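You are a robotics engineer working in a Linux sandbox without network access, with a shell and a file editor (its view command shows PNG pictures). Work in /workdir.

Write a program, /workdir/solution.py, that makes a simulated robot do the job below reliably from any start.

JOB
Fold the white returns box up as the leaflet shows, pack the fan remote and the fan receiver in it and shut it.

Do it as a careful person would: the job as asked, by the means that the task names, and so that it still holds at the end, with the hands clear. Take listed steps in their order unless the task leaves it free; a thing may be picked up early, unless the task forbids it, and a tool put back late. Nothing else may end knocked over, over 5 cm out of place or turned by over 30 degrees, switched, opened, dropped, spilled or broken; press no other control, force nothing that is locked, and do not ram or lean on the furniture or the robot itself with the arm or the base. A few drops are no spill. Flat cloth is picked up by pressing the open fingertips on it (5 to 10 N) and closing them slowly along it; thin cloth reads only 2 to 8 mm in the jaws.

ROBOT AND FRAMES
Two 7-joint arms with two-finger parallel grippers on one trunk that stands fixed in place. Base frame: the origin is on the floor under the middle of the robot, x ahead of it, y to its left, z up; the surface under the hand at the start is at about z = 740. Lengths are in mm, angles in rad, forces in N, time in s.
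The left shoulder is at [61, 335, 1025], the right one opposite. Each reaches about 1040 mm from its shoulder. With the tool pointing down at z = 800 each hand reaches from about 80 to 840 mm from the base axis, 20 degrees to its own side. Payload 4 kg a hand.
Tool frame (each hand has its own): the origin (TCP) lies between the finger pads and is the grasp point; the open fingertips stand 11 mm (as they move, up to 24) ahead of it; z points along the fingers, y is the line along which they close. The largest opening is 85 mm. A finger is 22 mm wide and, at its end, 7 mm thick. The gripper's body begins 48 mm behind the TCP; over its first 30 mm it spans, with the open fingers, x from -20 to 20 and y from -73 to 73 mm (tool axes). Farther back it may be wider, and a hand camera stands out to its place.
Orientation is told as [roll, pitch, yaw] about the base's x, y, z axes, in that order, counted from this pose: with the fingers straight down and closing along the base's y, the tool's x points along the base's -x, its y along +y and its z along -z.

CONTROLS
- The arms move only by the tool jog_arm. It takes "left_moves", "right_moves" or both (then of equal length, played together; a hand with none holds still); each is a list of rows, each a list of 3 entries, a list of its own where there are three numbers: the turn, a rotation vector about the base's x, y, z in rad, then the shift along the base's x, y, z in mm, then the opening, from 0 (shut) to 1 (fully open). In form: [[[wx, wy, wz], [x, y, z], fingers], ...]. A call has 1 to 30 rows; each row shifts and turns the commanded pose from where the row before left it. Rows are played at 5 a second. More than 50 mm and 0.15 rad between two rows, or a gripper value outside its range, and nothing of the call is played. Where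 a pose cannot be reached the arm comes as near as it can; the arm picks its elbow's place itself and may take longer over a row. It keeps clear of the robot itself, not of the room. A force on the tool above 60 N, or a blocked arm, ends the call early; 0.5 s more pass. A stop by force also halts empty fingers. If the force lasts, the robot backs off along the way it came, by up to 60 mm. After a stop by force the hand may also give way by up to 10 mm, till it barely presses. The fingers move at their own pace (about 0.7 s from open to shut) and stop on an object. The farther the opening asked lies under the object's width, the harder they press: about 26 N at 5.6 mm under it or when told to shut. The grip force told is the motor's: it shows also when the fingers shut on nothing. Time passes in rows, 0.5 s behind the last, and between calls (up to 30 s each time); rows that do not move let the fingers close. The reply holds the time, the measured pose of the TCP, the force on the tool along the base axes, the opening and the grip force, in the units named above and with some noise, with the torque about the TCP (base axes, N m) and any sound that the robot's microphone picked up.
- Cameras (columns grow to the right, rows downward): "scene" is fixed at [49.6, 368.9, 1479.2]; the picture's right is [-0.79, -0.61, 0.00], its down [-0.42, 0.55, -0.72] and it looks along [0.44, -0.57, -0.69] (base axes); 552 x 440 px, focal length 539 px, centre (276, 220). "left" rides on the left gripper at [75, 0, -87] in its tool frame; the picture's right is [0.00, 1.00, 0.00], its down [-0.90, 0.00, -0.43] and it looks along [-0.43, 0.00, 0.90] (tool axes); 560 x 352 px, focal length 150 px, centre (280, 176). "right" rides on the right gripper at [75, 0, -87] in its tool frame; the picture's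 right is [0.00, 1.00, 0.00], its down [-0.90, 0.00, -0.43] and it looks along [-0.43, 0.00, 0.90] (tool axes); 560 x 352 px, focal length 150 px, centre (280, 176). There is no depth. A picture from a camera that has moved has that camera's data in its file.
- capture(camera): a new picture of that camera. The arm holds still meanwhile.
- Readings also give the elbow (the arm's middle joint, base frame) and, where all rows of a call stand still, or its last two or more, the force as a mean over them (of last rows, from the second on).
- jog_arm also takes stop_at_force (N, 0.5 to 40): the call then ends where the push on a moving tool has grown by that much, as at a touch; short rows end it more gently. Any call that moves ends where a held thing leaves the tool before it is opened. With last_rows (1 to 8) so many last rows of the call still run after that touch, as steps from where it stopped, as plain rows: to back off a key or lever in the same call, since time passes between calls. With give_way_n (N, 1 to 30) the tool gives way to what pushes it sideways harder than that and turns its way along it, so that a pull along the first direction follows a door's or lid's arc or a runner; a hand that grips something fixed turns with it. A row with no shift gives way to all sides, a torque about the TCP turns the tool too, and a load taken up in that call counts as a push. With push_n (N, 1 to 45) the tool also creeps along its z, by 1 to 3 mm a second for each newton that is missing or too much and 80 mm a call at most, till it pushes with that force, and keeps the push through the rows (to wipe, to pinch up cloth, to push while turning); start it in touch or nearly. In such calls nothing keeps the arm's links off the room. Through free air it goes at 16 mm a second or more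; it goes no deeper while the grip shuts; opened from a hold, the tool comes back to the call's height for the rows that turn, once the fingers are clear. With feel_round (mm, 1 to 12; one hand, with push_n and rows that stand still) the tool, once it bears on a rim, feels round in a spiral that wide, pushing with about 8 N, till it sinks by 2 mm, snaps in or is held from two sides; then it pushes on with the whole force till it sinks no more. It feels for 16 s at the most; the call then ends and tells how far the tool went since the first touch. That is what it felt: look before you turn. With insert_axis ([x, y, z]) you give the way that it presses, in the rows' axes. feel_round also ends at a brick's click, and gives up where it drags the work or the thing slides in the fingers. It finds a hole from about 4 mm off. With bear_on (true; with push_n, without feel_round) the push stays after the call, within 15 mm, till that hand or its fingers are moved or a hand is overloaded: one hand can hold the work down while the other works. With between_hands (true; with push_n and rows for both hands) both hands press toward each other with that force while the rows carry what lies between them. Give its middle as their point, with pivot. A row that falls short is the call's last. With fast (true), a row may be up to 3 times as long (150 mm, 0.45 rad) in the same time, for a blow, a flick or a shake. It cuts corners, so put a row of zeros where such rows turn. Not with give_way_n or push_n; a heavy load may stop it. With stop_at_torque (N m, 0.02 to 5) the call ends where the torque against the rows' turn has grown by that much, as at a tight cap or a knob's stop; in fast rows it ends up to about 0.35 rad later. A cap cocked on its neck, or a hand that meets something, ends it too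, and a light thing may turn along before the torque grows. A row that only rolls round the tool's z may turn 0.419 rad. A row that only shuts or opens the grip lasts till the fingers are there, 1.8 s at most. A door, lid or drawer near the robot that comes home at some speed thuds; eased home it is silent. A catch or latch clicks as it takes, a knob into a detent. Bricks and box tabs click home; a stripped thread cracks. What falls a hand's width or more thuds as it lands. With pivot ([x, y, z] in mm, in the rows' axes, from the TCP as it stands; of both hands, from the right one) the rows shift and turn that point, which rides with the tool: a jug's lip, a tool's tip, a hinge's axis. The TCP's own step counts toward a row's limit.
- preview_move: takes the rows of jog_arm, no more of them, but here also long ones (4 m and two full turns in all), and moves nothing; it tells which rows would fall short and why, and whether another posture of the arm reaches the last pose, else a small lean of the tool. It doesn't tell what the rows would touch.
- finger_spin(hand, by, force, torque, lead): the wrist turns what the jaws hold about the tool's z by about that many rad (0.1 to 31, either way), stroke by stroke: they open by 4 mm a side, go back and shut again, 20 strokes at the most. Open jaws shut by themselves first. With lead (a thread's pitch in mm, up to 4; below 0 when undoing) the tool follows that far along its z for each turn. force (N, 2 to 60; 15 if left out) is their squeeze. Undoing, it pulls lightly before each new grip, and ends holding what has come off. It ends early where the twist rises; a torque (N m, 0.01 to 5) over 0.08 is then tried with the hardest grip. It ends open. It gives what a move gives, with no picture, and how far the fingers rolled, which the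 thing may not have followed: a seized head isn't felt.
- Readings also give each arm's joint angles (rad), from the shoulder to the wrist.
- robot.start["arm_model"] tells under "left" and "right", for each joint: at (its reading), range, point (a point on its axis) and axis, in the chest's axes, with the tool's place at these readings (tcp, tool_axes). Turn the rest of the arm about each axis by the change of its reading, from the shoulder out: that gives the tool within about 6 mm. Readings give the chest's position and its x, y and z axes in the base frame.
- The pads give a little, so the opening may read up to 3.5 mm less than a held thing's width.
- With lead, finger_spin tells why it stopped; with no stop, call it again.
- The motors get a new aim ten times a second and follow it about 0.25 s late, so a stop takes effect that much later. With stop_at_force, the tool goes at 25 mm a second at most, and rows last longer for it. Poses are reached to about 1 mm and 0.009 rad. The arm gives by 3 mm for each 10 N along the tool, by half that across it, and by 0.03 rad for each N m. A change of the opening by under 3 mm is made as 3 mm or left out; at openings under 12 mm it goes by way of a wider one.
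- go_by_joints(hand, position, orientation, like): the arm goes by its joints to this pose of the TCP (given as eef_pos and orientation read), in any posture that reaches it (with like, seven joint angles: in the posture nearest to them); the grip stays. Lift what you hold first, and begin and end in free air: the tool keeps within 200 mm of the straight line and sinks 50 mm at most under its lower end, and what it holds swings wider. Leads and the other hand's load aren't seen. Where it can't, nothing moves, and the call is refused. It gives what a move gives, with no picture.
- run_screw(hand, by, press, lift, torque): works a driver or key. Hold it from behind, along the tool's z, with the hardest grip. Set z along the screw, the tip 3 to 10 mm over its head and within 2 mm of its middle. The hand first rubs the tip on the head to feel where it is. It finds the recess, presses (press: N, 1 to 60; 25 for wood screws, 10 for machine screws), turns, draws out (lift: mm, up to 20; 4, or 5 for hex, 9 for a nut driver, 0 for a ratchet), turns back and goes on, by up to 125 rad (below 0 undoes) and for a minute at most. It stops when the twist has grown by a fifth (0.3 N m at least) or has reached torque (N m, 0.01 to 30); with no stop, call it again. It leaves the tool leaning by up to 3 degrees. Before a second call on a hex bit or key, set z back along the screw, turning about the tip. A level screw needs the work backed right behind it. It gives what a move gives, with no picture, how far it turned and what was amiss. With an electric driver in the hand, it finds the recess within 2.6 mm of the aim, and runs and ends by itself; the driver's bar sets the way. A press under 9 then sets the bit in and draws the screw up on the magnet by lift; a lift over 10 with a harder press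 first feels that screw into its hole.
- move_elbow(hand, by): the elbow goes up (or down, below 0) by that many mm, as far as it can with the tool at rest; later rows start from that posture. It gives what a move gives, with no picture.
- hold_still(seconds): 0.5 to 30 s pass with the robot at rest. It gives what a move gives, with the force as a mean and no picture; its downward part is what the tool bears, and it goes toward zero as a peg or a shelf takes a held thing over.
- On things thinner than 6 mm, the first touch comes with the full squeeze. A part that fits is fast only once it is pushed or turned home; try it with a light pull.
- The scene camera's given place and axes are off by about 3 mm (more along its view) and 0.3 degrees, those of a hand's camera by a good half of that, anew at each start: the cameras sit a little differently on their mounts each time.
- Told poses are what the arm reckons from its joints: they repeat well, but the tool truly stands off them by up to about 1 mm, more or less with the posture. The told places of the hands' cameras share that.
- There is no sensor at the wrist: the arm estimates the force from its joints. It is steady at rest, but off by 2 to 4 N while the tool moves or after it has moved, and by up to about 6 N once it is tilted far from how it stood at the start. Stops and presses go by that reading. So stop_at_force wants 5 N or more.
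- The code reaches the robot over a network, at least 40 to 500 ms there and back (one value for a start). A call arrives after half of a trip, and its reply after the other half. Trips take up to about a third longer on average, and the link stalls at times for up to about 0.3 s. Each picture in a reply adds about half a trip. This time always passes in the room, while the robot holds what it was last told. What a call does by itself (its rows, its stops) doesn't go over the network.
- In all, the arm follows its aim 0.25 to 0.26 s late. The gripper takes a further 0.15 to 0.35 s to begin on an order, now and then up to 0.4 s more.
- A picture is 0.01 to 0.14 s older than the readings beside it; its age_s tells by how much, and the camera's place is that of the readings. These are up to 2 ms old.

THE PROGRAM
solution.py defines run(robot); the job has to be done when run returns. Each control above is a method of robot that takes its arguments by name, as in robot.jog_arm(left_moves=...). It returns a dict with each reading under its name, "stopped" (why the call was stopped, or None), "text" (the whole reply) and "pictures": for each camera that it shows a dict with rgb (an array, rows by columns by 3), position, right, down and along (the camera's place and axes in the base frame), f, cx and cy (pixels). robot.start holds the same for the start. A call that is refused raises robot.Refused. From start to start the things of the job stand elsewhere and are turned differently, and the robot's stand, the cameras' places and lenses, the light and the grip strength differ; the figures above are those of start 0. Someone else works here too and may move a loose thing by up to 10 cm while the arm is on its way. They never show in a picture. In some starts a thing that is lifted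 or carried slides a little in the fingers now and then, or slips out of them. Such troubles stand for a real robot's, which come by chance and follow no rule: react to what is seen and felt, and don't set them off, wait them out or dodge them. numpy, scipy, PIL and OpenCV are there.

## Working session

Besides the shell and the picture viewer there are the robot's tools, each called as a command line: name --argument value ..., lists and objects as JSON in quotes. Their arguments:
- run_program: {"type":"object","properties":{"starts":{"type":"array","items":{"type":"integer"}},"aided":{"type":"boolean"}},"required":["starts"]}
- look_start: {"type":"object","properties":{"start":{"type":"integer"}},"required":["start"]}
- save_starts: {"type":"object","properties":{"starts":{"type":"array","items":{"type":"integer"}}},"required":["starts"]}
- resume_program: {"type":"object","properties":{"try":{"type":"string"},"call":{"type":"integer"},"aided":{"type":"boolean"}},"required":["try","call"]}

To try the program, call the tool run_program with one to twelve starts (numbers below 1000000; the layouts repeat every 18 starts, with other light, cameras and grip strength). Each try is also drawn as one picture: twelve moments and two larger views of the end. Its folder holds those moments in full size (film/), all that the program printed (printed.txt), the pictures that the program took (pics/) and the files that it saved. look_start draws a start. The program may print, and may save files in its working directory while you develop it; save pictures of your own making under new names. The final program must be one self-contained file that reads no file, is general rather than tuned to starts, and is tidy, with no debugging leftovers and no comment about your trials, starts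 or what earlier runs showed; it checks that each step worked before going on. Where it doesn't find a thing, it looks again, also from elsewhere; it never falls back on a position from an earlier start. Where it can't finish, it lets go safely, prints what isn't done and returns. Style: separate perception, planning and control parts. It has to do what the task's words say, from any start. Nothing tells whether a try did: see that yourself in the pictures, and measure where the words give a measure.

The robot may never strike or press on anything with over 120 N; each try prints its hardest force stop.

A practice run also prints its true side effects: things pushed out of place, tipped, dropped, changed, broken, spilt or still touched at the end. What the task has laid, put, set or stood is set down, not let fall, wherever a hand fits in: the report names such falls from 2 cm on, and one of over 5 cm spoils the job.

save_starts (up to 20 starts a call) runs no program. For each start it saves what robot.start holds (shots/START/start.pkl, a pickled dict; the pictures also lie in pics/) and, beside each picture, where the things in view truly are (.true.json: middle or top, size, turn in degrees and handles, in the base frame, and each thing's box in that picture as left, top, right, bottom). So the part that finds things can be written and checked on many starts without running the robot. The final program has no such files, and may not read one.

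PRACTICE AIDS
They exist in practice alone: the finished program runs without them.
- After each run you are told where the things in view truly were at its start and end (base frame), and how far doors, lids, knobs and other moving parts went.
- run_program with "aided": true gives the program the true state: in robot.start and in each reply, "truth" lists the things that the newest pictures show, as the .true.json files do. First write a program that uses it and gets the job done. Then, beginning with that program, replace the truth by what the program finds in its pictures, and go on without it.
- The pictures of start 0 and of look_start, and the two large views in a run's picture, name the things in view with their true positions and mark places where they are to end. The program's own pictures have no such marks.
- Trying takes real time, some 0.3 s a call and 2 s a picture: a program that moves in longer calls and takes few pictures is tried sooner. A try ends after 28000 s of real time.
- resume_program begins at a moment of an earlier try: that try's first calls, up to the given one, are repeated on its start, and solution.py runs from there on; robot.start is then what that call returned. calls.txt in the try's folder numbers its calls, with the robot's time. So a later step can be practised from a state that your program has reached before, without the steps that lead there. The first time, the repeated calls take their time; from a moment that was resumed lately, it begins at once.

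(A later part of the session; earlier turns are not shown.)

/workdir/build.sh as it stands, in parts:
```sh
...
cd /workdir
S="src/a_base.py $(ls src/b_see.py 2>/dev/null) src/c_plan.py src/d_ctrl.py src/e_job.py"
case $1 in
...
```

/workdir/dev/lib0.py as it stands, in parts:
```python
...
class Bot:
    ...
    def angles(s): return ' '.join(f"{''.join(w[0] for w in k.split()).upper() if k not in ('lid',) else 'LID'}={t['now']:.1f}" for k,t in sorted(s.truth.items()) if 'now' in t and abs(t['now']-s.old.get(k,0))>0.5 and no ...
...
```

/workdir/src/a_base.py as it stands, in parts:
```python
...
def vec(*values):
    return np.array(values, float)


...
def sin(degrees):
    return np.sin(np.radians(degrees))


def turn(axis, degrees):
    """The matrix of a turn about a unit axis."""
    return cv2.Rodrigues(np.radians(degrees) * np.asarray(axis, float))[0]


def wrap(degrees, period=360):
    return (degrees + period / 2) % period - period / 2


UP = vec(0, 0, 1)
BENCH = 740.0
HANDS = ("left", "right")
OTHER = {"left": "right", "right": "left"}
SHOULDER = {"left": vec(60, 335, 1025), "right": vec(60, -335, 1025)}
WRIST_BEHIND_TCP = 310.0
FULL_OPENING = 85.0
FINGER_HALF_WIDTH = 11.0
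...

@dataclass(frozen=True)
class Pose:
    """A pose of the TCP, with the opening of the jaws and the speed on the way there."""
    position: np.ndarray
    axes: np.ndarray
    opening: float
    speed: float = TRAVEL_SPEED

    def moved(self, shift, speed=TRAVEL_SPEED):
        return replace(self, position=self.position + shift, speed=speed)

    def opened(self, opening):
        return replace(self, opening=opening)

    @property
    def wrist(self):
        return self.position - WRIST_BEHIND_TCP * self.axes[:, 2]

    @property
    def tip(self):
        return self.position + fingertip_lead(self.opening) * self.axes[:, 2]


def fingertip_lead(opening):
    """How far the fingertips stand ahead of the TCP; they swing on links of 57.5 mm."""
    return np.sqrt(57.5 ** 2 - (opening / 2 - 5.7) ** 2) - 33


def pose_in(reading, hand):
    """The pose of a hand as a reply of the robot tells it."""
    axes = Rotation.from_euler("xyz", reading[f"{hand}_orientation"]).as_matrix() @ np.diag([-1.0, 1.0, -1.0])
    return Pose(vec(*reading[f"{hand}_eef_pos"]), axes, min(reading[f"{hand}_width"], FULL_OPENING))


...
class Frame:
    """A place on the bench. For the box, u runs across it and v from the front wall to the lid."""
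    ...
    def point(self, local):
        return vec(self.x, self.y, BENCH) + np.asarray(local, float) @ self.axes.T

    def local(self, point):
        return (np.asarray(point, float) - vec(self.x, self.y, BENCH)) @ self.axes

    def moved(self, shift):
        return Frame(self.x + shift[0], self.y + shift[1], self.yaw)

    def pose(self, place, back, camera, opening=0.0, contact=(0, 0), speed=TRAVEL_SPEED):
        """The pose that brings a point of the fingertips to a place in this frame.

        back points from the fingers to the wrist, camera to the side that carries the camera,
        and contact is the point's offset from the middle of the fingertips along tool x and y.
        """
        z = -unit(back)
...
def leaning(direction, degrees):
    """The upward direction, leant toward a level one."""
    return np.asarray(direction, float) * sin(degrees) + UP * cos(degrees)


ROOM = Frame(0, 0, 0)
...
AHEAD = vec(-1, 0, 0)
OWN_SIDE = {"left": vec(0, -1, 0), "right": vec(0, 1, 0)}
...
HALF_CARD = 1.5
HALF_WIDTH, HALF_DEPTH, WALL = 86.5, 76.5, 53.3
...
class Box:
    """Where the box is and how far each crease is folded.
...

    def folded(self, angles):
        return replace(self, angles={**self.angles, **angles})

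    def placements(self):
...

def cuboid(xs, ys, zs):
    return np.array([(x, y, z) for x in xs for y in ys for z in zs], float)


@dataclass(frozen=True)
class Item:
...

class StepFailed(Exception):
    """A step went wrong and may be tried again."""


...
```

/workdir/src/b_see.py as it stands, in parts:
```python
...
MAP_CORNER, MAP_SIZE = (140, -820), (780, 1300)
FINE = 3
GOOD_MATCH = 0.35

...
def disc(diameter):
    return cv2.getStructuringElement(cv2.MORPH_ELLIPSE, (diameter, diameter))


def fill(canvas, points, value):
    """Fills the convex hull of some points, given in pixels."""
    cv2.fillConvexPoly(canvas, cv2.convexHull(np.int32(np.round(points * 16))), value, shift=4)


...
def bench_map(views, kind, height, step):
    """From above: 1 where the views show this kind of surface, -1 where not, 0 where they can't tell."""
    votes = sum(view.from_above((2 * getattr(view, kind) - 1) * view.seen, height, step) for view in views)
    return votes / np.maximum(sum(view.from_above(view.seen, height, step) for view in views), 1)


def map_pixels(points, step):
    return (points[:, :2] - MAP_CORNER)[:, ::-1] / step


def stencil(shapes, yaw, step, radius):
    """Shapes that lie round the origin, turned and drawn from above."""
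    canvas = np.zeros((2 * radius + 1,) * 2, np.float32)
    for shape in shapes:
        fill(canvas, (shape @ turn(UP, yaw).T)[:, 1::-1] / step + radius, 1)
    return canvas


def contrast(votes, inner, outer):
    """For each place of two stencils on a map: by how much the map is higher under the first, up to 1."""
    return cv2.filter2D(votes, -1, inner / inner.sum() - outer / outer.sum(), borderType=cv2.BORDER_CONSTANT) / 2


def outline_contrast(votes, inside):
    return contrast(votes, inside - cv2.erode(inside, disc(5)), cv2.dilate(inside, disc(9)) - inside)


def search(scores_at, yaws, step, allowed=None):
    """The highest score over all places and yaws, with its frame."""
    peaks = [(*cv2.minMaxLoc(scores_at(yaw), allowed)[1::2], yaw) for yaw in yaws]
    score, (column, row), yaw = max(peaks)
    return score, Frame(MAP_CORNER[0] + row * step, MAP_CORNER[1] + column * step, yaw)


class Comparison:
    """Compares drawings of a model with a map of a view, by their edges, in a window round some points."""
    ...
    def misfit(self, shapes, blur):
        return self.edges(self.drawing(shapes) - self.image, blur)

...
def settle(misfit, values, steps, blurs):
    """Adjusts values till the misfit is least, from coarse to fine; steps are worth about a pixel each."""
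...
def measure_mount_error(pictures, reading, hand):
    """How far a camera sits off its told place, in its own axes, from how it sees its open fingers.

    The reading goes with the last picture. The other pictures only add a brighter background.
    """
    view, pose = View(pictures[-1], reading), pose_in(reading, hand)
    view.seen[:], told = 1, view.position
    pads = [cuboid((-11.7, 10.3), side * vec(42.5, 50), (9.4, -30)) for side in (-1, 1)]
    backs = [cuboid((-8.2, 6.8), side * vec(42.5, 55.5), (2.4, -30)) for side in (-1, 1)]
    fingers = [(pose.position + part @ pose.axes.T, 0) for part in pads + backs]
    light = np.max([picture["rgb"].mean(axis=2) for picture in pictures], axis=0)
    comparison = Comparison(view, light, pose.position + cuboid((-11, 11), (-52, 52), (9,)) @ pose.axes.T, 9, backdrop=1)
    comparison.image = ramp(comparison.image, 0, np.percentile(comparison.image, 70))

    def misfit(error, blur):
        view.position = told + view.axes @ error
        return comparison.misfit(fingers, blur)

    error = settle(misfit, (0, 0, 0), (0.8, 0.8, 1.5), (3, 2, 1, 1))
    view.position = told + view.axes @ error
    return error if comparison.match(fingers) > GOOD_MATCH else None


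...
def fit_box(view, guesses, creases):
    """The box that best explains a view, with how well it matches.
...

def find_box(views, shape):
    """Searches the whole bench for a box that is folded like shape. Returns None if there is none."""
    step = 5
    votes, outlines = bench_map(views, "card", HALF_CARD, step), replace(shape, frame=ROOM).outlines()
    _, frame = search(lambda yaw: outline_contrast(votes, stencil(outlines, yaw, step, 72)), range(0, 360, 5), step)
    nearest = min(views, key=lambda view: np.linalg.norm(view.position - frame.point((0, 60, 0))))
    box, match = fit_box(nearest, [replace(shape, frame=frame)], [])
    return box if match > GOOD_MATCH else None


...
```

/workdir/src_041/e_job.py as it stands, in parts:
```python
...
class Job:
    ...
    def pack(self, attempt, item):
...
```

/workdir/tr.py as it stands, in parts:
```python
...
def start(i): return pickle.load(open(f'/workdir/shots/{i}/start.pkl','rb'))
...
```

```bash
cd /workdir/runs; for s in 5 8 17 14 3 6; do echo "== $s"; sed -n '/STEP front_wall  try0/,/STEP inner_wall/p' 041_start$s/log.txt | grep -v '  ->' | cut -c1-150; done; echo; sed -n '/STEP inner_wall/,/STEP back_wall/p' 041_start6/log.txt
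```

```text
== 5
STEP front_wall  try0 #94 t213
   #95 t216 go r:e(2 1 16) F(-5 -2 32) 
   #96 t221 pry_up l:e(1 6 5) F(-3 11 12) r:e(2 -3 16) F(-5 -8 33) WT=9 IW=47
   #97 t225 raise_front_wall r:e(2 1 16) F(-5 -1 32) WT=-0 IW=26
   #98 t228 raise_front_wall r:e(2 1 16) F(-5 -1 32) 
   #99 t231 raise_front_wall r:e(2 2 16) F(-5 -2 32) 
   #100 t233 go r:e(2 2 16) F(-4 -1 31) 
   box 464.7 6.9 184.6 FRONT=0 IW=26
STEP front_wall  try1 #101 t233
   #102 t237 go r:e(2 2 16) F(-4 -1 32) 
   #103 t243 pry_up r:e(2 -3 16) F(-6 -8 33) FRONT=6 WT=9 IW=52
   #104 t245 raise_front_wall r:e(2 2 16) F(-5 -1 32) FRONT=61 WT=10
   #105 t248 raise_front_wall l:e(0 -1 3) F(-1 -1 3) r:e(2 2 16) F(-5 -1 31) FRONT=90 WT=12 IW=110
   #106 t252 raise_front_wall r:e(2 2 16) F(-5 -2 32) FRONT=46 WT=2 IW=56 FFE=89
   #107 t254 go r:e(2 2 16) F(-4 -1 32) 
   box 464.9 7.0 184.6 FRONT=46 IW=56
STEP inner_wall  try0 #108 t254
== 8
STEP front_wall  try0 #110 t234
   #111 t236 go r:e(2 2 15) F(-4 -4 28) 
   #112 t242 pry_up l:e(-0 7 4) F(-3 13 12) r:e(3 -2 15) F(-5 -10 29) WT=9 IW=47
   #113 t244 raise_front_wall r:e(3 2 15) F(-4 -4 27) WT=-0 IW=26
   #114 t247 raise_front_wall r:e(3 2 15) F(-4 -4 28) 
   #115 t251 raise_front_wall r:e(3 2 15) F(-4 -4 28) 
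   #116 t253 go r:e(3 2 15) F(-4 -4 27) 
   box 481.8 12.9 179.7 FRONT=0 IW=26
STEP front_wall  try1 #117 t253
   #118 t257 go r:e(3 2 15) F(-4 -4 27) 
   #119 t262 pry_up r:e(3 -2 15) F(-4 -10 29) FRONT=5 WT=9 IW=52
   #120 t265 raise_front_wall r:e(3 2 15) F(-4 -4 27) FRONT=62 IW=49
   #121 t267 raise_front_wall l:e(1 -1 3) F(-0 -2 6) r:e(3 2 15) F(-4 -4 28) FRONT=90 WT=12 IW=110 FFE=91
   #122 t271 raise_front_wall r:e(3 3 16) F(-4 -4 27) FRONT=46 WT=2 IW=55 FFE=89
   #123 t273 go r:e(3 3 16) F(-4 -4 27) 
   box 482.3 13.3 179.7 FRONT=46 IW=55
STEP inner_wall  try0 #124 t273
== 17
STEP front_wall  try0 #118 t236
   #119 t239 go r:e(3 2 16) F(-3 -3 30) 
   #120 t244 pry_up l:e(-0 7 5) F(-3 12 12) r:e(3 -3 16) F(-4 -10 32) WT=10 IW=45
   #121 t247 raise_front_wall r:e(3 2 16) F(-4 -4 30) WT=-1 IW=25
   #122 t251 raise_front_wall r:e(3 2 16) F(-3 -4 30) 
   #123 t254 raise_front_wall r:e(3 2 16) F(-3 -4 31) 
   #124 t256 go r:e(3 2 16) F(-3 -3 30) 
   box 479.7 12.0 180.3 FRONT=0 IW=25
STEP front_wall  try1 #125 t256
   #126 t260 go r:e(3 2 16) F(-3 -3 30) 
   #127 t265 pry_up r:e(3 -2 16) F(-3 -9 32) FRONT=4 WT=9 IW=51
   #128 t267 raise_front_wall r:e(3 2 16) F(-2 -2 30) FRONT=62 IW=48
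   #129 t270 raise_front_wall l:e(-0 -0 3) F(-2 1 7) r:e(3 2 16) F(-2 -2 29) FRONT=91 WT=12 IW=98 FFE=95 NFE=96
   #130 t273 raise_front_wall r:e(3 2 16) F(-2 -2 30) FRONT=46 WT=1 IW=49 FFE=89 NFE=90
   #131 t276 go r:e(3 2 16) F(-2 -2 30) 
   box 480.0 12.2 180.3 FRONT=46 IW=49
STEP inner_wall  try0 #132 t276
== 14
STEP front_wall  try0 #111 t228
   #112 t230 go r:e(2 2 15) F(-4 -2 34) 
   #113 t236 pry_up l:e(1 7 5) F(-1 14 14) r:e(3 -3 15) F(-3 -10 35) WT=8 IW=50
   #114 t238 raise_front_wall r:e(3 2 15) F(-3 -3 34) WT=-0 IW=27
   #115 t241 raise_front_wall r:e(3 2 15) F(-3 -3 33) 
   #116 t244 raise_front_wall r:e(3 2 15) F(-2 -3 34) 
   #117 t246 go r:e(3 2 15) F(-3 -3 33) 
   box 411.3 11.5 180.4 FRONT=0 IW=27
STEP front_wall  try1 #118 t246
   #119 t249 go r:e(3 2 15) F(-2 -2 33) 
   #120 t254 pry_up r:e(3 -2 15) F(-3 -8 35) FRONT=8 WT=9 IW=51
   #121 t257 raise_front_wall r:e(3 2 15) F(-2 -1 33) FRONT=62 WT=10
   #122 t260 raise_front_wall r:e(3 2 15) F(-2 -1 33) FRONT=90 WT=12 IW=112
   #123 t263 raise_front_wall r:e(3 2 15) F(-2 -1 33) FRONT=46 WT=2 IW=57
   #124 t265 go r:e(3 2 15) F(-2 -0 32) 
   box 411.7 12.1 180.5 FRONT=46 IW=57
STEP inner_wall  try0 #125 t265
== 3
STEP front_wall  try0 #103 t233
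   #104 t236 go r:e(2 2 15) F(-4 -2 32) 
   #105 t241 pry_up l:e(1 6 5) F(0 14 14) r:e(3 -3 15) F(-4 -10 34) WT=8 IW=49
   #106 t244 raise_front_wall r:e(3 2 15) F(-3 -2 32) FRONT=48 WT=12 IW=66
   #107 t247 raise_front_wall l:e(0 -1 2) F(-1 0 6) r:e(3 2 15) F(-3 -2 32) FRONT=86 IW=101 NS=88 NFE=102
   #108 t250 raise_front_wall r:e(3 2 15) F(-3 -3 33) FRONT=42 WT=1 IW=51 NS=83 NFE=90
   #109 t253 go r:e(3 2 15) F(-3 -2 32) 
   box 429.1 12.1 181.1 FRONT=42 IW=51
STEP inner_wall  try0 #110 t253
== 6
STEP front_wall  try0 #94 t195
   #95 t198 go r:e(2 1 16) F(-3 -2 32) 
   #96 t203 pry_up l:e(0 8 4) F(-1 13 12) r:e(3 -3 16) F(-4 -9 34) WT=9 IW=47
   #97 t206 raise_front_wall r:e(3 1 16) F(-3 -2 33) WT=-1 IW=26
   #98 t208 raise_front_wall r:e(3 1 16) F(-3 -2 33) 
   #99 t211 raise_front_wall r:e(3 1 16) F(-3 -3 33) 
   #100 t214 go r:e(3 1 16) F(-3 -2 33) 
   box 439.9 8.0 182.6 FRONT=0 IW=26
STEP front_wall  try1 #101 t214
   #102 t216 go r:e(3 1 16) F(-2 -2 33) 
   #103 t221 pry_up r:e(3 -3 16) F(-2 -7 34) FRONT=5 WT=9 IW=52
   #104 t224 raise_front_wall r:e(3 2 16) F(-1 -1 32) FRONT=62 IW=49
   #105 t226 raise_front_wall l:e(1 -1 3) F(-0 0 5) r:e(3 2 16) F(-1 -1 32) FRONT=90 WT=12 IW=112 FFE=90 NFE=91
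   #106 t230 raise_front_wall r:e(3 2 16) F(-1 -1 32) FRONT=46 WT=1 IW=57 FFE=89 NFE=89
   #107 t232 go r:e(3 2 16) F(-1 -1 32) 
   box 440.2 8.7 182.6 FRONT=46 IW=57
STEP inner_wall  try0 #108 t232

STEP inner_wall  try0 #108 t232
   #109 t234 go r:e(3 2 16) F(-1 -1 32) 
   #110 t237 roll_inner_wall r:e(3 2 16) F(-1 -1 32) FRONT=90 WT=5 IW=79 FFE=90
   #111 t238 roll_inner_wall r:e(3 2 16) F(-1 -1 32) FRONT=89 WT=8 IW=97
   #112 t239 roll_inner_wall r:e(3 2 16) F(-1 -0 32) FRONT=90 WT=10 IW=114
   #113 t240 roll_inner_wall l:e(1 -2 7) F(-3 0 12) r:e(3 2 16) F(-1 -0 31) WT=18 IW=117 FS=84
   #114 t242 roll_inner_wall l:e(1 -3 7) F(-3 -1 12) r:e(3 2 16) F(-1 -1 32) WT=28 FS=85 NS=85
   #115 t243 roll_inner_wall l:e(1 -3 6) F(-2 -3 8) r:e(3 2 16) F(-1 -1 32) WT=39 IW=120 FS=86 NS=86
   #116 t244 roll_inner_wall l:e(1 -2 3) F(-0 -4 3) r:e(3 2 16) F(-1 -1 32) WT=50 IW=124 FS=87 NS=87
   #118 t252 lock_front_wall l:e(0 -2 16) F(-7 0 36) r:e(4 2 16) F(-0 -0 31) FRONT=89 WT=75 IW=96 FS=88 NS=88
   #119 t254 press l:e(0 -2 21) F(-8 0 48) r:e(4 2 16) F(-0 -0 31) 
   #121 t257 press l:e(0 -2 10) F(-4 0 22) r:e(4 2 16) F(-0 -0 31) 
   #122 t258 press l:e(0 -2 8) F(-3 0 17) r:e(4 2 16) F(-1 -0 31) 
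   #123 t260 set_opening l:e(1 0 9) F(-2 0 19) r:e(4 2 16) F(-1 -0 32) WT=70 IW=110
   #124 t261 press l:e(1 0 19) F(-4 1 42) r:e(4 2 16) F(-0 -0 31) 
   #125 t262 press l:e(1 0 21) F(-4 2 47) r:e(4 2 16) F(-0 -0 32) WT=71 IW=109
   #126 t265 open_under_load l:e(1 -1 21) F(-5 3 49) r:e(4 2 16) F(0 -0 31) FRONT=90 WT=84 IW=96 heard: click, click
   #128 t272 lock_front_wall r:e(4 2 16) F(-0 -1 32) WT=83
   #129 t274 go r:e(4 2 16) F(-1 -0 32) 
   box 440.4 9.1 182.7 FRONT=90 WT=83 IW=96 FS=89 NS=89
  -> True
STEP back_wall  try0 #130 t274
```

```bash
cd /workdir/runs; for s in 5 8 17 14 3 6; do echo "== $s"; sed -n '/STEP lay_ready  try0/,/STEP side/p' 041_start$s/log.txt | grep -E 'box|slide' | cut -c1-150; done; echo; sed -n '/STEP side far try0/,/STEP front_wall/p' 041_start6/log.txt | grep -v '  ->';  sed -n '/STEP back_wall/,$p' 041_start6/log.txt | grep -v '  ->'
```

```text
== 5
   box 446.6 -110.4 207.6 
   #31 t61 slide_blank l:e(1 -4 7) F(1 -6 12) r:e(2 -4 7) F(1 -8 17) 
   box 459.7 5.2 183.4 
== 8
   box 587.3 -195.1 154.6 
   #19 t38 slide_blank l:e(1 -5 5) F(-2 -5 9) r:e(1 -4 7) F(-2 -7 17) 
   box 525.6 -4.4 169.0 
   box 525.3 -4.4 169.1 
   #39 t73 slide_blank l:e(3 -3 7) F(0 -4 10) r:e(2 -5 7) F(0 -7 15) 
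   box 493.9 10.9 175.5 
   box 493.8 11.0 175.6 
   #47 t87 slide_blank l:e(8 -0 7) F(4 1 14) r:e(2 2 7) F(-2 3 14) 
   box 477.0 10.9 178.9 
== 17
   box 487.1 -75.5 121.6 
   #31 t57 slide_blank l:e(1 -5 5) F(0 -5 10) r:e(2 -3 7) F(-2 -9 15) 
   box 559.8 -20.1 146.3 
   box 559.8 -20.1 146.3 
   #39 t72 slide_blank l:e(3 -3 5) F(1 -4 8) r:e(1 -4 7) F(-6 -8 15) 
   box 522.4 0.7 170.3 
   box 522.3 0.6 170.2 
   #47 t86 slide_blank l:e(5 -3 7) F(3 -5 14) r:e(2 -4 7) F(-1 -10 14) 
   box 484.1 11.7 177.3 
   box 484.1 11.7 177.3 
   #55 t99 slide_blank l:e(6 1 8) F(6 3 12) r:e(1 2 7) F(-2 1 14) 
   box 474.5 11.1 179.2 
== 14
   box 397.0 -150.2 149.9 
   #40 t71 slide_blank l:e(2 -6 7) F(1 -6 16) r:e(1 -3 7) F(-1 -7 16) 
   box 418.9 5.3 172.1 
   box 418.9 5.3 172.1 
   #48 t84 slide_blank l:e(6 -3 7) F(6 -4 14) r:e(-3 -1 7) F(-8 -2 21) 
   box 406.1 9.7 179.0 
== 3
   box 375.6 -407.8 199.7 
   #32 t67 slide_blank l:e(1 -5 5) F(0 -5 12) r:e(2 -4 7) F(1 -6 19) 
   box 407.9 -15.1 183.7 
   box 407.9 -15.1 183.7 
   #40 t82 slide_blank l:e(2 -6 7) F(0 -5 17) r:e(1 -4 7) F(0 -8 19) 
   box 424.8 11.2 180.3 
== 6
   box 384.6 -210.6 186.3 
   #31 t56 slide_blank l:e(1 -4 5) F(-1 -5 9) r:e(2 -3 7) F(-1 -10 17) 
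   box 434.6 6.2 181.3 

STEP side far try0 #35 t62
   #36 t64 go 
   box 434.6 6.2 181.3 
   #38 t66 go 
   #39 t68 pin_card l:e(-1 -0 16) F(-8 4 35) 
   #40 t69 go l:e(-0 -0 16) F(-7 4 35) 
   box 434.6 6.2 181.3 
   #42 t73 go l:e(-0 -0 16) F(-7 4 35) 
   #43 t78 pry_up l:e(-5 -1 16) F(-13 6 38) r:e(9 -2 4) F(10 -2 6) FS=43
   #44 t79 raise_and_fold l:e(-1 -1 16) F(-7 6 36) FS=18
   #45 t84 fold_over l:e(-1 -1 16) F(-7 6 36) r:e(4 0 4) F(3 -2 10) FS=138 FBE=-5 FFE=-5
   #47 t96 fold_over l:e(-0 -1 16) F(-7 5 35) FS=82 FBE=-0 FFE=-0
   #48 t99 go l:e(-0 -1 16) F(-7 5 35) 
   box 434.0 5.3 180.6 FS=82
STEP side near try0 #49 t99
   #50 t104 go l:e(-0 -1 16) F(-7 5 36) 
   #51 t108 pry_up l:e(6 -1 16) F(1 2 32) r:e(-10 -1 -1) F(-15 -3 6) NS=36
   #52 t110 raise_and_fold l:e(2 -1 16) F(-5 2 34) NS=13
   #53 t115 fold_over l:e(2 -1 16) F(-5 2 34) r:e(-2 1 4) F(-6 -3 9) NS=139 NBE=-7 NFE=-7
   #55 t126 fold_over l:e(2 -1 16) F(-5 2 34) NS=83 NBE=-0 NFE=-0
   #56 t129 go l:e(2 -2 16) F(-5 2 34) 
   box 438.3 5.1 181.9 NS=83
STEP ear far back try0 #57 t129
   #58 t132 go l:e(2 -2 16) F(-4 2 34) 
   #59 t135 fold_ear l:e(2 -2 16) F(-4 2 33) FS=63 FBE=172
   #60 t138 fold_ear l:e(3 -2 16) F(-4 2 34) FS=67 FBE=90
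   #61 t140 go l:e(3 -2 16) F(-4 2 34) 
   box 438.6 5.1 181.9 FBE=90 FS=67
STEP ear near back try0 #62 t140
   #63 t142 go l:e(3 -2 16) F(-4 2 34) 
   #64 t145 fold_ear l:e(3 -2 16) F(-4 2 34) NS=66 NBE=172
   #65 t148 fold_ear l:e(3 -2 16) F(-4 2 34) NS=67 NBE=90
   #66 t149 go l:e(3 -2 16) F(-4 2 33) 
   box 438.7 5.1 181.9 NBE=90 NS=67
STEP ear far front try0 #67 t149
   #68 t151 lift 
   #69 t153 go 
   box 437.6 6.2 182.0 
   #71 t156 go 
   #72 t158 pin_card r:e(0 -0 16) F(-5 -5 34) 
   #73 t159 go r:e(0 -0 16) F(-5 -5 34) 
   box 437.8 6.4 182.0 
   #75 t162 go r:e(1 -0 16) F(-5 -5 35) 
   #76 t165 fold_ear r:e(1 -0 16) F(-5 -4 34) FFE=172
   #77 t168 fold_ear r:e(1 -0 16) F(-4 -4 34) FFE=90
   #78 t170 go r:e(1 -0 16) F(-4 -4 34) 
   box 438.6 7.2 182.1 FFE=90 FS=67
STEP ear near front try0 #79 t170
   #80 t172 go r:e(2 0 16) F(-4 -3 33) 
   #81 t175 fold_ear r:e(2 0 16) F(-4 -3 34) NS=63 NFE=172
   #82 t177 fold_ear r:e(2 0 16) F(-4 -3 34) NS=67 NFE=90
   #83 t179 go r:e(2 0 16) F(-4 -3 33) 
   box 439.1 7.4 182.2 NFE=90 NS=67
STEP upright far try0 #84 t179
   #85 t182 go r:e(2 0 16) F(-3 -3 33) 
   #86 t184 straighten_side l:e(3 0 0) F(5 -1 -2) r:e(2 0 16) F(-4 -3 33) FS=92
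   #87 t185 straighten_side r:e(2 1 16) F(-3 -2 33) FS=83
   #88 t188 go r:e(2 1 16) F(-3 -2 33) 
   box 439.1 8.1 182.4 FS=83
STEP upright near try0 #89 t188
   #90 t190 go r:e(2 1 16) F(-3 -2 33) 
   #91 t192 straighten_side r:e(2 1 16) F(-3 -2 32) NS=92
   #92 t193 straighten_side r:e(2 1 16) F(-3 -2 33) NS=84
   #93 t195 go r:e(2 1 16) F(-3 -2 32) 
   box 439.3 8.0 182.5 NS=84
STEP front_wall  try0 #94 t195
STEP back_wall  try0 #130 t274
   #131 t276 lift 
   #132 t278 go 
   box 438.9 7.8 182.7 
   #134 t281 go 
   #135 t282 pin_card l:e(-0 -0 16) F(-9 6 30) 
   #136 t284 go l:e(-0 -0 16) F(-8 6 30) 
   box 439.0 7.6 182.8 
   #138 t287 go l:e(0 -0 16) F(-8 5 30) 
   #139 t291 pry_up l:e(0 4 16) F(-9 12 32) r:e(1 -10 3) F(-1 -19 11) FLAP=39
   #140 t294 raise_back_wall l:e(0 -0 16) F(-8 5 31) BW=2 LID=4 FLAP=25
   #141 t299 raise_back_wall l:e(1 -0 16) F(-8 6 31) r:e(1 -7 -0) F(0 -2 -1) BW=84 LID=17 FLAP=17
   #142 t305 raise_back_wall l:e(1 -1 16) F(-7 5 30) r:e(1 -7 -1) F(1 1 0) BW=20 LID=3 FLAP=15
   #143 t306 go l:e(1 -1 16) F(-6 4 29) r:e(1 -7 -0) F(1 -1 -0) 
   box 439.9 7.4 183.0 BW=20 FLAP=15
STEP wing far try0 #144 t306
   #145 t309 lift 
   #146 t311 go 
   box 439.7 7.6 183.0 
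   #148 t313 go 
   #149 t315 pin_card l:e(0 -1 16) F(-6 7 26) LID=1
   #150 t316 go l:e(0 -1 16) F(-6 6 26) 
   box 439.7 6.4 183.0 
   #152 t320 go l:e(0 -1 16) F(-6 7 26) 
   #153 t325 pry_up l:e(-4 -2 16) F(-10 8 27) r:e(9 -2 6) F(10 -1 6) FW=43
   #154 t326 raise_and_fold l:e(0 -2 16) F(-6 6 25) FW=18
   #155 t331 fold_over l:e(0 -2 16) F(-6 6 25) r:e(0 -0 3) F(1 -1 5) FW=163
   #157 t335 fold_over l:e(0 -2 16) F(-6 6 25) FW=89
   #158 t339 go l:e(0 -2 16) F(-6 6 25) 
   box 441.1 5.4 182.3 FW=89
STEP wing near try0 #159 t339
   #160 t344 go l:e(0 -2 16) F(-6 6 25) 
   #161 t348 pry_up l:e(7 -2 16) F(2 2 21) r:e(-10 -2 -0) F(-17 -3 4) BW=21 NW=33
   #162 t350 raise_and_fold l:e(3 -2 16) F(-3 3 22) NW=12
   #163 t354 fold_over l:e(4 -3 16) F(-1 2 22) NW=165
   #165 t358 fold_over l:e(4 -3 16) F(-1 2 21) NW=90
   #166 t361 go l:e(4 -3 16) F(-1 2 22) 
   box 440.6 5.2 184.0 NW=90
STEP flap  try0 #167 t361
   #168 t364 go l:e(4 -3 16) F(-1 2 21) 
   #169 t364 fold_flap l:e(4 -3 16) F(-1 2 22) 
   #170 t368 fold_over l:e(4 -3 16) F(-1 2 21) FLAP=106
   #171 t370 fold_over l:e(4 -3 16) F(-1 2 21) FLAP=53
   #172 t372 go l:e(4 -3 16) F(-1 2 21) 
   box 440.6 5.2 183.9 FLAP=53
STEP pack fan receiver try0 #173 t372
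   #174 t374 go l:e(4 -3 16) F(-1 2 22) 
   #175 t376 lift BW=25 LID=4
   #176 t378 go 
   box 439.1 8.0 183.8 BW=25
   #178 t381 go 
   item fan receiver (399 280 0)
   #180 t384 go 
   #181 t386 pick_up 
   #182 t388 set_opening 
   #183 t389 set_down 
   #184 t392 go 
   #185 t394 set_down 
   #186 t396 set_opening 
   #187 t397 lift 
   #188 t399 go 
   box 439.1 8.0 183.8 
   item fan receiver (419 -33 4)
STEP pack fan remote try0 #190 t399
   #191 t403 go 
   item fan remote (560 280 180)
   #193 t405 go 
   #194 t407 pick_up 
   #195 t409 set_opening 
   #196 t410 set_down 
   #197 t413 go 
   #198 t415 set_down 
   #199 t417 set_opening 
   #200 t418 lift 
   #201 t420 go 
   box 439.1 8.0 183.8 
   item fan remote (448 23 184)
STEP shut  try0 #203 t420
   #204 t425 go 
   #205 t428 bring_over BW=53 LID=10
   #206 t431 bring_over BW=90 LID=33
   #207 t433 bring_over LID=44
   #208 t434 tuck_flap LID=56
   #209 t437 tuck_flap BW=85 LID=69 FLAP=106
   #210 t438 tuck_flap BW=87 LID=78 FLAP=102
   #211 t441 tuck_flap FLAP=95
   #212 t445 go 
   box 437.0 9.0 183.9 BW=87 LID=78 FLAP=95
   #214 t446 press_shut LID=91 FLAP=88
   #216 t458 let_go 
   #218 t463 go 
   box 436.8 9.5 183.7 BW=88 LID=92 FLAP=88
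```

```bash
cd /workdir
python3 - <<'EOF'
p='src/a_base.py'; s=open(p).read()
a=s.index('@dataclass(frozen=True)\nclass Item'); b=s.index('class StepFailed')
s=s[:a]+'''@dataclass(frozen=True)
class Item:
    """A thing to pack. Its place is a frame whose first axis runs along its length.

    marks are the pale patches on its top: their middle along its length, half their length and half
    their width. berths are its places in the box: u, v, and the u at which the jaws fit in there.
    """
    name: str
    colour: str
    length: float
    width: float
    height: float
    marks: tuple
    berths: tuple

    def corners(self, place):
        return place.point(cuboid(vec(-0.5, 0.5) * self.length, vec(-0.5, 0.5) * self.width, (0, self.height)))

    def mark_corners(self, place):
        return [place.point(cuboid((middle - along, middle + along), (-across, across), (self.height,)))
                for middle, along, across in self.marks]

    def covered_points(self, place):
        return place.point(cuboid(np.linspace(-0.5, 0.5, 13) * self.length, np.linspace(-0.5, 0.5, 5) * self.width, (0,)))


BUTTONS = tuple((middle, 6.7, 15) for middle in range(-42, 31, 18))
RECEIVER = Item("fan receiver", "blue", 94, 50, 18, marks=((0, 32.5, 20),), berths=((23, 40, 2),))
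REMOTE = Item("fan remote", "black", 118, 45, 17, marks=(*BUTTONS, (49, 3, 10)), berths=((-10, -14, -44), (2, 42, 2)))
ITEMS = (RECEIVER, REMOTE)


'''+s[b:]
s=s.replace('''def cuboid(xs, ys, zs):
    return np.array([(x, y, z) for x in xs for y in ys for z in zs], float)


''','')
s=s.replace('''def wrap(degrees, period=360):
    return (degrees + period / 2) % period - period / 2
''','''def wrap(degrees, period=360):
    return (degrees + period / 2) % period - period / 2


def cuboid(xs, ys, zs):
    return np.array([(x, y, z) for x in xs for y in ys for z in zs], float)
''')
s=s.replace('''    def moved(self, shift):
        return Frame(self.x + shift[0], self.y + shift[1], self.yaw)
''','''    def moved(self, shift):
        return Frame(self.x + shift[0], self.y + shift[1], self.yaw)

    def at(self, u, v):
        return self.moved(self.axes @ (u, v, 0))

    def distance(self, other):
        return np.hypot(self.x - other.x, self.y - other.y)
''')
s=s.replace('''    def folded(self, angles):
        return replace(self, angles={**self.angles, **angles})
''','''    @property
    def lid_rise(self):
        """By how much the lid stands open."""
        return 180 - self.angles["back wall"] - self.angles["lid"]

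    def folded(self, angles):
        return replace(self, angles={**self.angles, **angles})
''')
open(p,'w').write(s)

p='src/b_see.py'; s=open(p).read()
s=s.replace("GOOD_MATCH = 0.35","FAIR_MATCH, GOOD_MATCH = 0.36, 0.55")
s=s.replace("return error if comparison.match(fingers) > GOOD_MATCH else None","return error if comparison.match(fingers) > FAIR_MATCH else None")
a=s.index('def find_box(')
s=s[:a]+'''def search_box(views, shape):
    """A box that is folded like shape, at the place on the whole bench where it fits best."""
    step = 5
    votes, outlines = bench_map(views, "card", HALF_CARD, step), replace(shape, frame=ROOM).outlines()
    frame = search(lambda yaw: outline_contrast(votes, stencil(outlines, yaw, step, 72)), range(0, 360, 5), step)
    return replace(shape, frame=frame)


def find_blank(views):
    """The flat blank, or None."""
    rough = search_box(views, Box(ROOM))
    box, match = fit_box(nearest_view(views, rough.frame.at(0, 60)), [rough], [])
    return box if match > FAIR_MATCH else None


def find_box(view, guesses, creases):
    """The box with the named creases measured, or None. Where no guess fits well, it is searched for."""
    box, match = fit_box(view, guesses, creases)
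    if match < GOOD_MATCH:
        frame = search_box([view], guesses[0]).frame
        box, match = fit_box(view, [box, *(replace(guess, frame=frame) for guess in guesses)], creases)
    return box if match > FAIR_MATCH else None


# ---------------------------------------------------------------- the items and other things

def search_item(views, item, area):
    """The place within an area where an item's pale marks and its outline on the wood fit best."""
    step = 2
    colour, not_wood = (bench_map(views, kind, item.height, step) for kind in (item.colour, "not_wood"))
    allowed = np.zeros(colour.shape, np.uint8)
    fill(allowed, map_pixels(area, step), 1)

    def scores(yaw):
        body, marks = (stencil(shapes, yaw, step, 38) for shapes in ([item.corners(ROOM)], item.mark_corners(ROOM)))
        return contrast(colour, cv2.erode(body, disc(3)) * (1 - marks), marks) + 0.4 * outline_contrast(not_wood, body)

    return search(scores, range(0, 360, 5), step, allowed)


def find_item(views, item, area=ITEM_AREA):
    """The place of an item, or None. Its marks repeat, so places shifted along it are compared too."""
    rough = search_item(views, item, area)
    view = nearest_view(views, rough)
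    comparison = Comparison(view, getattr(view, item.colour), item.corners(rough), 26)

    def shapes(place):
        return [(item.corners(place), 1)] + [(mark, 0) for mark in item.mark_corners(place)]

    def refined(place):
        return Frame(*settle(lambda values, blur: comparison.misfit(shapes(Frame(*values)), blur),
                             [place.x, place.y, place.yaw], [1.5, 1.5, 2], (1.5, 1)))

    place = refined(rough)
    rivals = [replace(place.at(shift, 0), yaw=place.yaw + flip) for shift in range(-24, 25, 6) for flip in (0, 180)]
    place = refined(max(rivals, key=lambda rival: comparison.match(shapes(rival))))
    return place if comparison.match(shapes(place)) > FAIR_MATCH else None


def find_clutter(views, known):
    """Points where the views show no bare bench, apart from the outlines of known things."""
    step = 5
    covered = np.uint8(bench_map(views, "not_wood", 0, step) > 0)
    explained = np.zeros_like(covered)
    for outline in known:
        fill(explained, map_pixels(outline, step), 1)
    covered = cv2.morphologyEx(covered & ~cv2.dilate(explained, disc(9)), cv2.MORPH_OPEN, disc(7))
    return np.insert(np.argwhere(covered) * step + MAP_CORNER, 2, BENCH, axis=1)

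'''
s=s.replace('''    """The highest score over all places and yaws, with its frame."""
    peaks = [(*cv2.minMaxLoc(scores_at(yaw), allowed)[1::2], yaw) for yaw in yaws]
    score, (column, row), yaw = max(peaks)
    return score, Frame(''','''    """The frame with the highest score over all places and yaws."""
    _, (column, row), yaw = max((*cv2.minMaxLoc(scores_at(yaw), allowed)[1::2], yaw) for yaw in yaws)
    return Frame(''')
s=s.replace('''def map_pixels(points, step):''','''def nearest_view(views, place):
    return min(views, key=lambda view: np.linalg.norm(view.position - place.point((0, 0, 0))))


def map_pixels(points, step):''')
s=s.replace('''FINE = 3
''','''ITEM_AREA = cuboid((230, 850), (-450, 440), (0,))
FINE = 3
''')
open(p,'w').write(s)
EOF
cat > src/c_plan.py <<'EOF'
# ======================================================================================
# Planning
# ======================================================================================

WORK_X_RANGE = (400, 470)
WORK_Y = 10
LEAFLET_ROOM = 190
SURE_BENCH_X = 355
WRIST_REACH = (262, 715)
SURVEY_SHIFTS = ((0, 0), (90, -70), (-50, 70), (90, 70), (-50, -70))
LOW_CARRY, HIGH_CARRY = 26, 74
BEFORE_BOX = -150


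def room_around(frame, half_length, half_width, points):
    """How far points keep from a rectangle round a frame's origin; below zero where one lies in it."""
    along, across, _ = np.abs(frame.local(points)).T
    return np.min(np.maximum(along - half_length, across - half_width), initial=np.inf)


def is_near(frame, goal, distance, angle):
    return frame.distance(goal) < distance and abs(wrap(frame.yaw - goal.yaw)) < angle


# ---------------------------------------------------------------- reach and viewpoints

def reach_margin(hand, pose):
    distance = np.linalg.norm(pose.wrist - SHOULDER[hand])
    return min(distance - WRIST_REACH[0], WRIST_REACH[1] - distance)


def within_reach(hand, pose):
    """The pose, shifted toward the shoulder or away from it as far as the arm needs."""
    offset = pose.wrist - SHOULDER[hand]
    nearest, farthest = np.sqrt(np.maximum((np.array(WRIST_REACH) + (15, -15)) ** 2 - offset[2] ** 2, 0))
    level = np.linalg.norm(offset[:2])
    return pose.moved(vec(*offset[:2], 0) / level * (np.clip(level, nearest, farthest) - level))


def reaching_lean(hand, point):
    """The way from the fingers to the wrist: upright where the arm can reach so, else leaning."""
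    offset = (point - SHOULDER[hand]) * (1, 1, 0)
    distance = np.linalg.norm(offset)
    reachable = np.clip(distance, WRIST_REACH[0] + 35, WRIST_REACH[1] - 45)
    return offset / distance * (reachable - distance) + UP * WRIST_BEHIND_TCP


def survey_poses(attempt):
    """Poses from which the two cameras see the whole bench; each attempt has other ones."""
    dx, dy = SURVEY_SHIFTS[attempt % len(SURVEY_SHIFTS)]
    return {hand: ROOM.pose((410 + dx, y + dy, 250), leaning((-1, 0, 0), 20), (1, 0, 0), FULL_OPENING)
            for hand, y in (("left", 170), ("right", -250))}


def box_viewpoints(hand, frame, v):
    """Poses for a look at the box from over v, the best one first."""
    return [within_reach(hand, frame.pose((u, v, z), leaning(OWN_SIDE[hand], 8), AHEAD, FULL_OPENING))
            for u, z in ((35, 170), (10, 260), (80, 220))]


def item_viewpoint(place):
    return within_reach("left", ROOM.pose((place.x - 45, place.y, 125), UP, (1, 0, 0), FULL_OPENING))


# ---------------------------------------------------------------- where the box goes

def work_frame(clutter):
    """The place for folding: within reach of both hands, and with room for them before the leaflet."""
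    x, y, _ = clutter.T
    leaflet = np.min(x[(x > 500) & (-330 < y) & (y < 200)], initial=np.inf)
    return Frame(float(np.clip(leaflet - LEAFLET_ROOM, *WORK_X_RANGE)), WORK_Y, 180)


def slide_path(start, goal):
    """Places of the box on its way: first it is turned and brought in line, then slid along the bench."""
    middle = (0, 55, 0)
    first, last = start.point(middle), goal.point(middle)
    corner = vec(last[0], first[1] + 0.2 * (last[1] - first[1]), BENCH)
    swing = wrap(goal.yaw - start.yaw)
    stations = [(first + t * (corner - first), start.yaw + t * swing) for t in np.linspace(0, 1, 5)]
    stations += [(corner + t * (last - corner), goal.yaw) for t in (0.5, 1)]
    return [Frame(*(point - turn(UP, yaw) @ middle)[:2], yaw) for point, yaw in stations]


def slide_tracks(box, goal):
    """The tracks of two fingertips that press on the card and take the box to a goal.

    They press as far apart as the bench and the folds allow, since that turns the card best. They
    go somewhat beyond the goal, since the card lags. The one that has less far to go presses less.
    """
    path = slide_path(box.frame, goal)
    on_bench = [v for v in (295, 255, 215) if box.frame.point((0, v, 0))[0] > SURE_BENCH_X]
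    spots = {"left": -172 if box.angles["inner wall"] < 10 else -18,
             "right": max(on_bench, default=160) if box.angles["flap"] < 10 else 200}
    points = {hand: np.array([frame.point((0, v, 0)) for frame in path]) for hand, v in spots.items()}
    steps = {hand: np.linalg.norm(np.diff(track, axis=0), axis=1) + 1 for hand, track in points.items()}
    tracks = {}
    for hand, track in points.items():
        way, share = track[-1] - track[0], steps[hand] / np.maximum(*steps.values())
        track = track + np.outer(np.linspace(0, 1, len(track)), way * (0.1 + 4 / max(np.linalg.norm(way), 8)))
        track[:, 2] += 0.5 - 7.5 * np.append(share, share[-1]) ** 2
        tracks[hand] = [ROOM.pose(ROOM.local(point), reaching_lean(hand, point), (1, 0, 0)) for point in track]
    return tracks


# ---------------------------------------------------------------- where the items go

@dataclass(frozen=True)
class Transfer:
    """A move of an item: the pose that takes it, the poses on the way, and the one that sets it down."""
    item: Item
    grip: Pose
    way: list
    place: Pose
    room: float

    @property
    def way_back(self):
        return self.way[::-1]


def facing_ahead(place):
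    """The same place of an item, with the first axis pointing away from the robot."""
    return replace(place, yaw=wrap(place.yaw, 180))


def plan_transfer(item, stations, along, room):
    """The move through stations, each a place and a height, with the item held along mm from its middle."""
    def poses(lean):
        return [facing_ahead(place).pose((along, 0, height + 6 + FINGER_HALF_WIDTH * sin(abs(lean))),
                                         leaning((1, 0, 0), lean), (1, 0, 0), item.width - 8)
                for place, height in stations]

    def margin(lean):
        return min(reach_margin("left", pose) for pose in poses(lean))

    leans = (0, -8, 8, -15, 15)
    grip, *way, place = poses(next((lean for lean in leans if margin(lean) > 0), max(leans, key=margin)))
    return Transfer(item, grip, way, place, room)


def is_in_the_way(item, place, work):
    """Whether the item lies nearer than the flat blank and the fingers at its end reach."""
    return work.local(item.corners(place))[:, 1].max() > -228


def parking_transfer(item, place, obstacles, work):
    """The move to the nearest free place to the left of the work place."""
    spots = [Frame(work.x + dx, work.y + dy, 0) for dx in range(-40, 241, 20) for dy in (270, 300)]
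    free = [spot for spot in spots if room_around(spot, item.length / 2, item.width / 2, obstacles) > 32]
    if not free:
        raise StepFailed(f"there is no room to put the {item.name} aside")
    goal = min(free, key=place.distance)
    return plan_transfer(item, [(place, 0), (place, LOW_CARRY), (goal, LOW_CARRY), (goal, 10), (goal, 0)], 0, 24), goal


def is_over_floor(place, frame):
    u, v, _ = frame.local(place.point((0, 0, 0)))
    return abs(u) < HALF_WIDTH and abs(v) < HALF_DEPTH


def lies_inside(item, place, frame):
    """Whether the item lies on the box's floor, clear of where the wings and the flap come down."""
    u, v, _ = frame.local(item.corners(place)).T
    return np.abs(u).max() < 79 and -63 < v.min() and v.max() < 76


def crowds_the_box(place, frame):
    """Whether an item lies so close beside the box that the gripper has no room to take it."""
    tray = frame.point(cuboid(np.linspace(-88, 88, 12), np.linspace(-78, 130, 12), (0,)))
    return not is_over_floor(place, frame) and room_around(place, 55, 66, tray) < 0


def free_berth(item, frame, obstacles):
    """The first berth in which the item and the fingers beside it keep clear of obstacles, or None."""
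    for u, v, held_at in item.berths:
        if min(room_around(frame.at(u, v), item.length / 2, item.width / 2, obstacles),
               room_around(frame.at(held_at, v), FINGER_HALF_WIDTH, item.width / 2 + 11, obstacles)) > 0.5:
            return u, v, held_at
    return None


def packing_transfer(item, place, frame, berth):
    """The move into a berth. The item is carried low, and lifted only to get over the front wall."""
    u, v, held_at = berth
    goal, inside = frame.at(u, v), is_over_floor(place, frame)
    own_u, own_v, _ = frame.local(place.point((0, 0, 0)))
    if own_v < BEFORE_BOX:
        before = frame.at(u, BEFORE_BOX)
        approach = [(place, LOW_CARRY), (frame.at(own_u, BEFORE_BOX), LOW_CARRY), (before, LOW_CARRY), (before, HIGH_CARRY)]
    else:
        approach = [(place, HIGH_CARRY)]
    stations = [(place, 2 * HALF_CARD * inside), *approach, (goal, HIGH_CARRY), (goal, 48), (goal, 2 * HALF_CARD)]
    return plan_transfer(item, stations, u - held_at, 12 if inside else 24), goal


EOF
```

```text
(no output)
```

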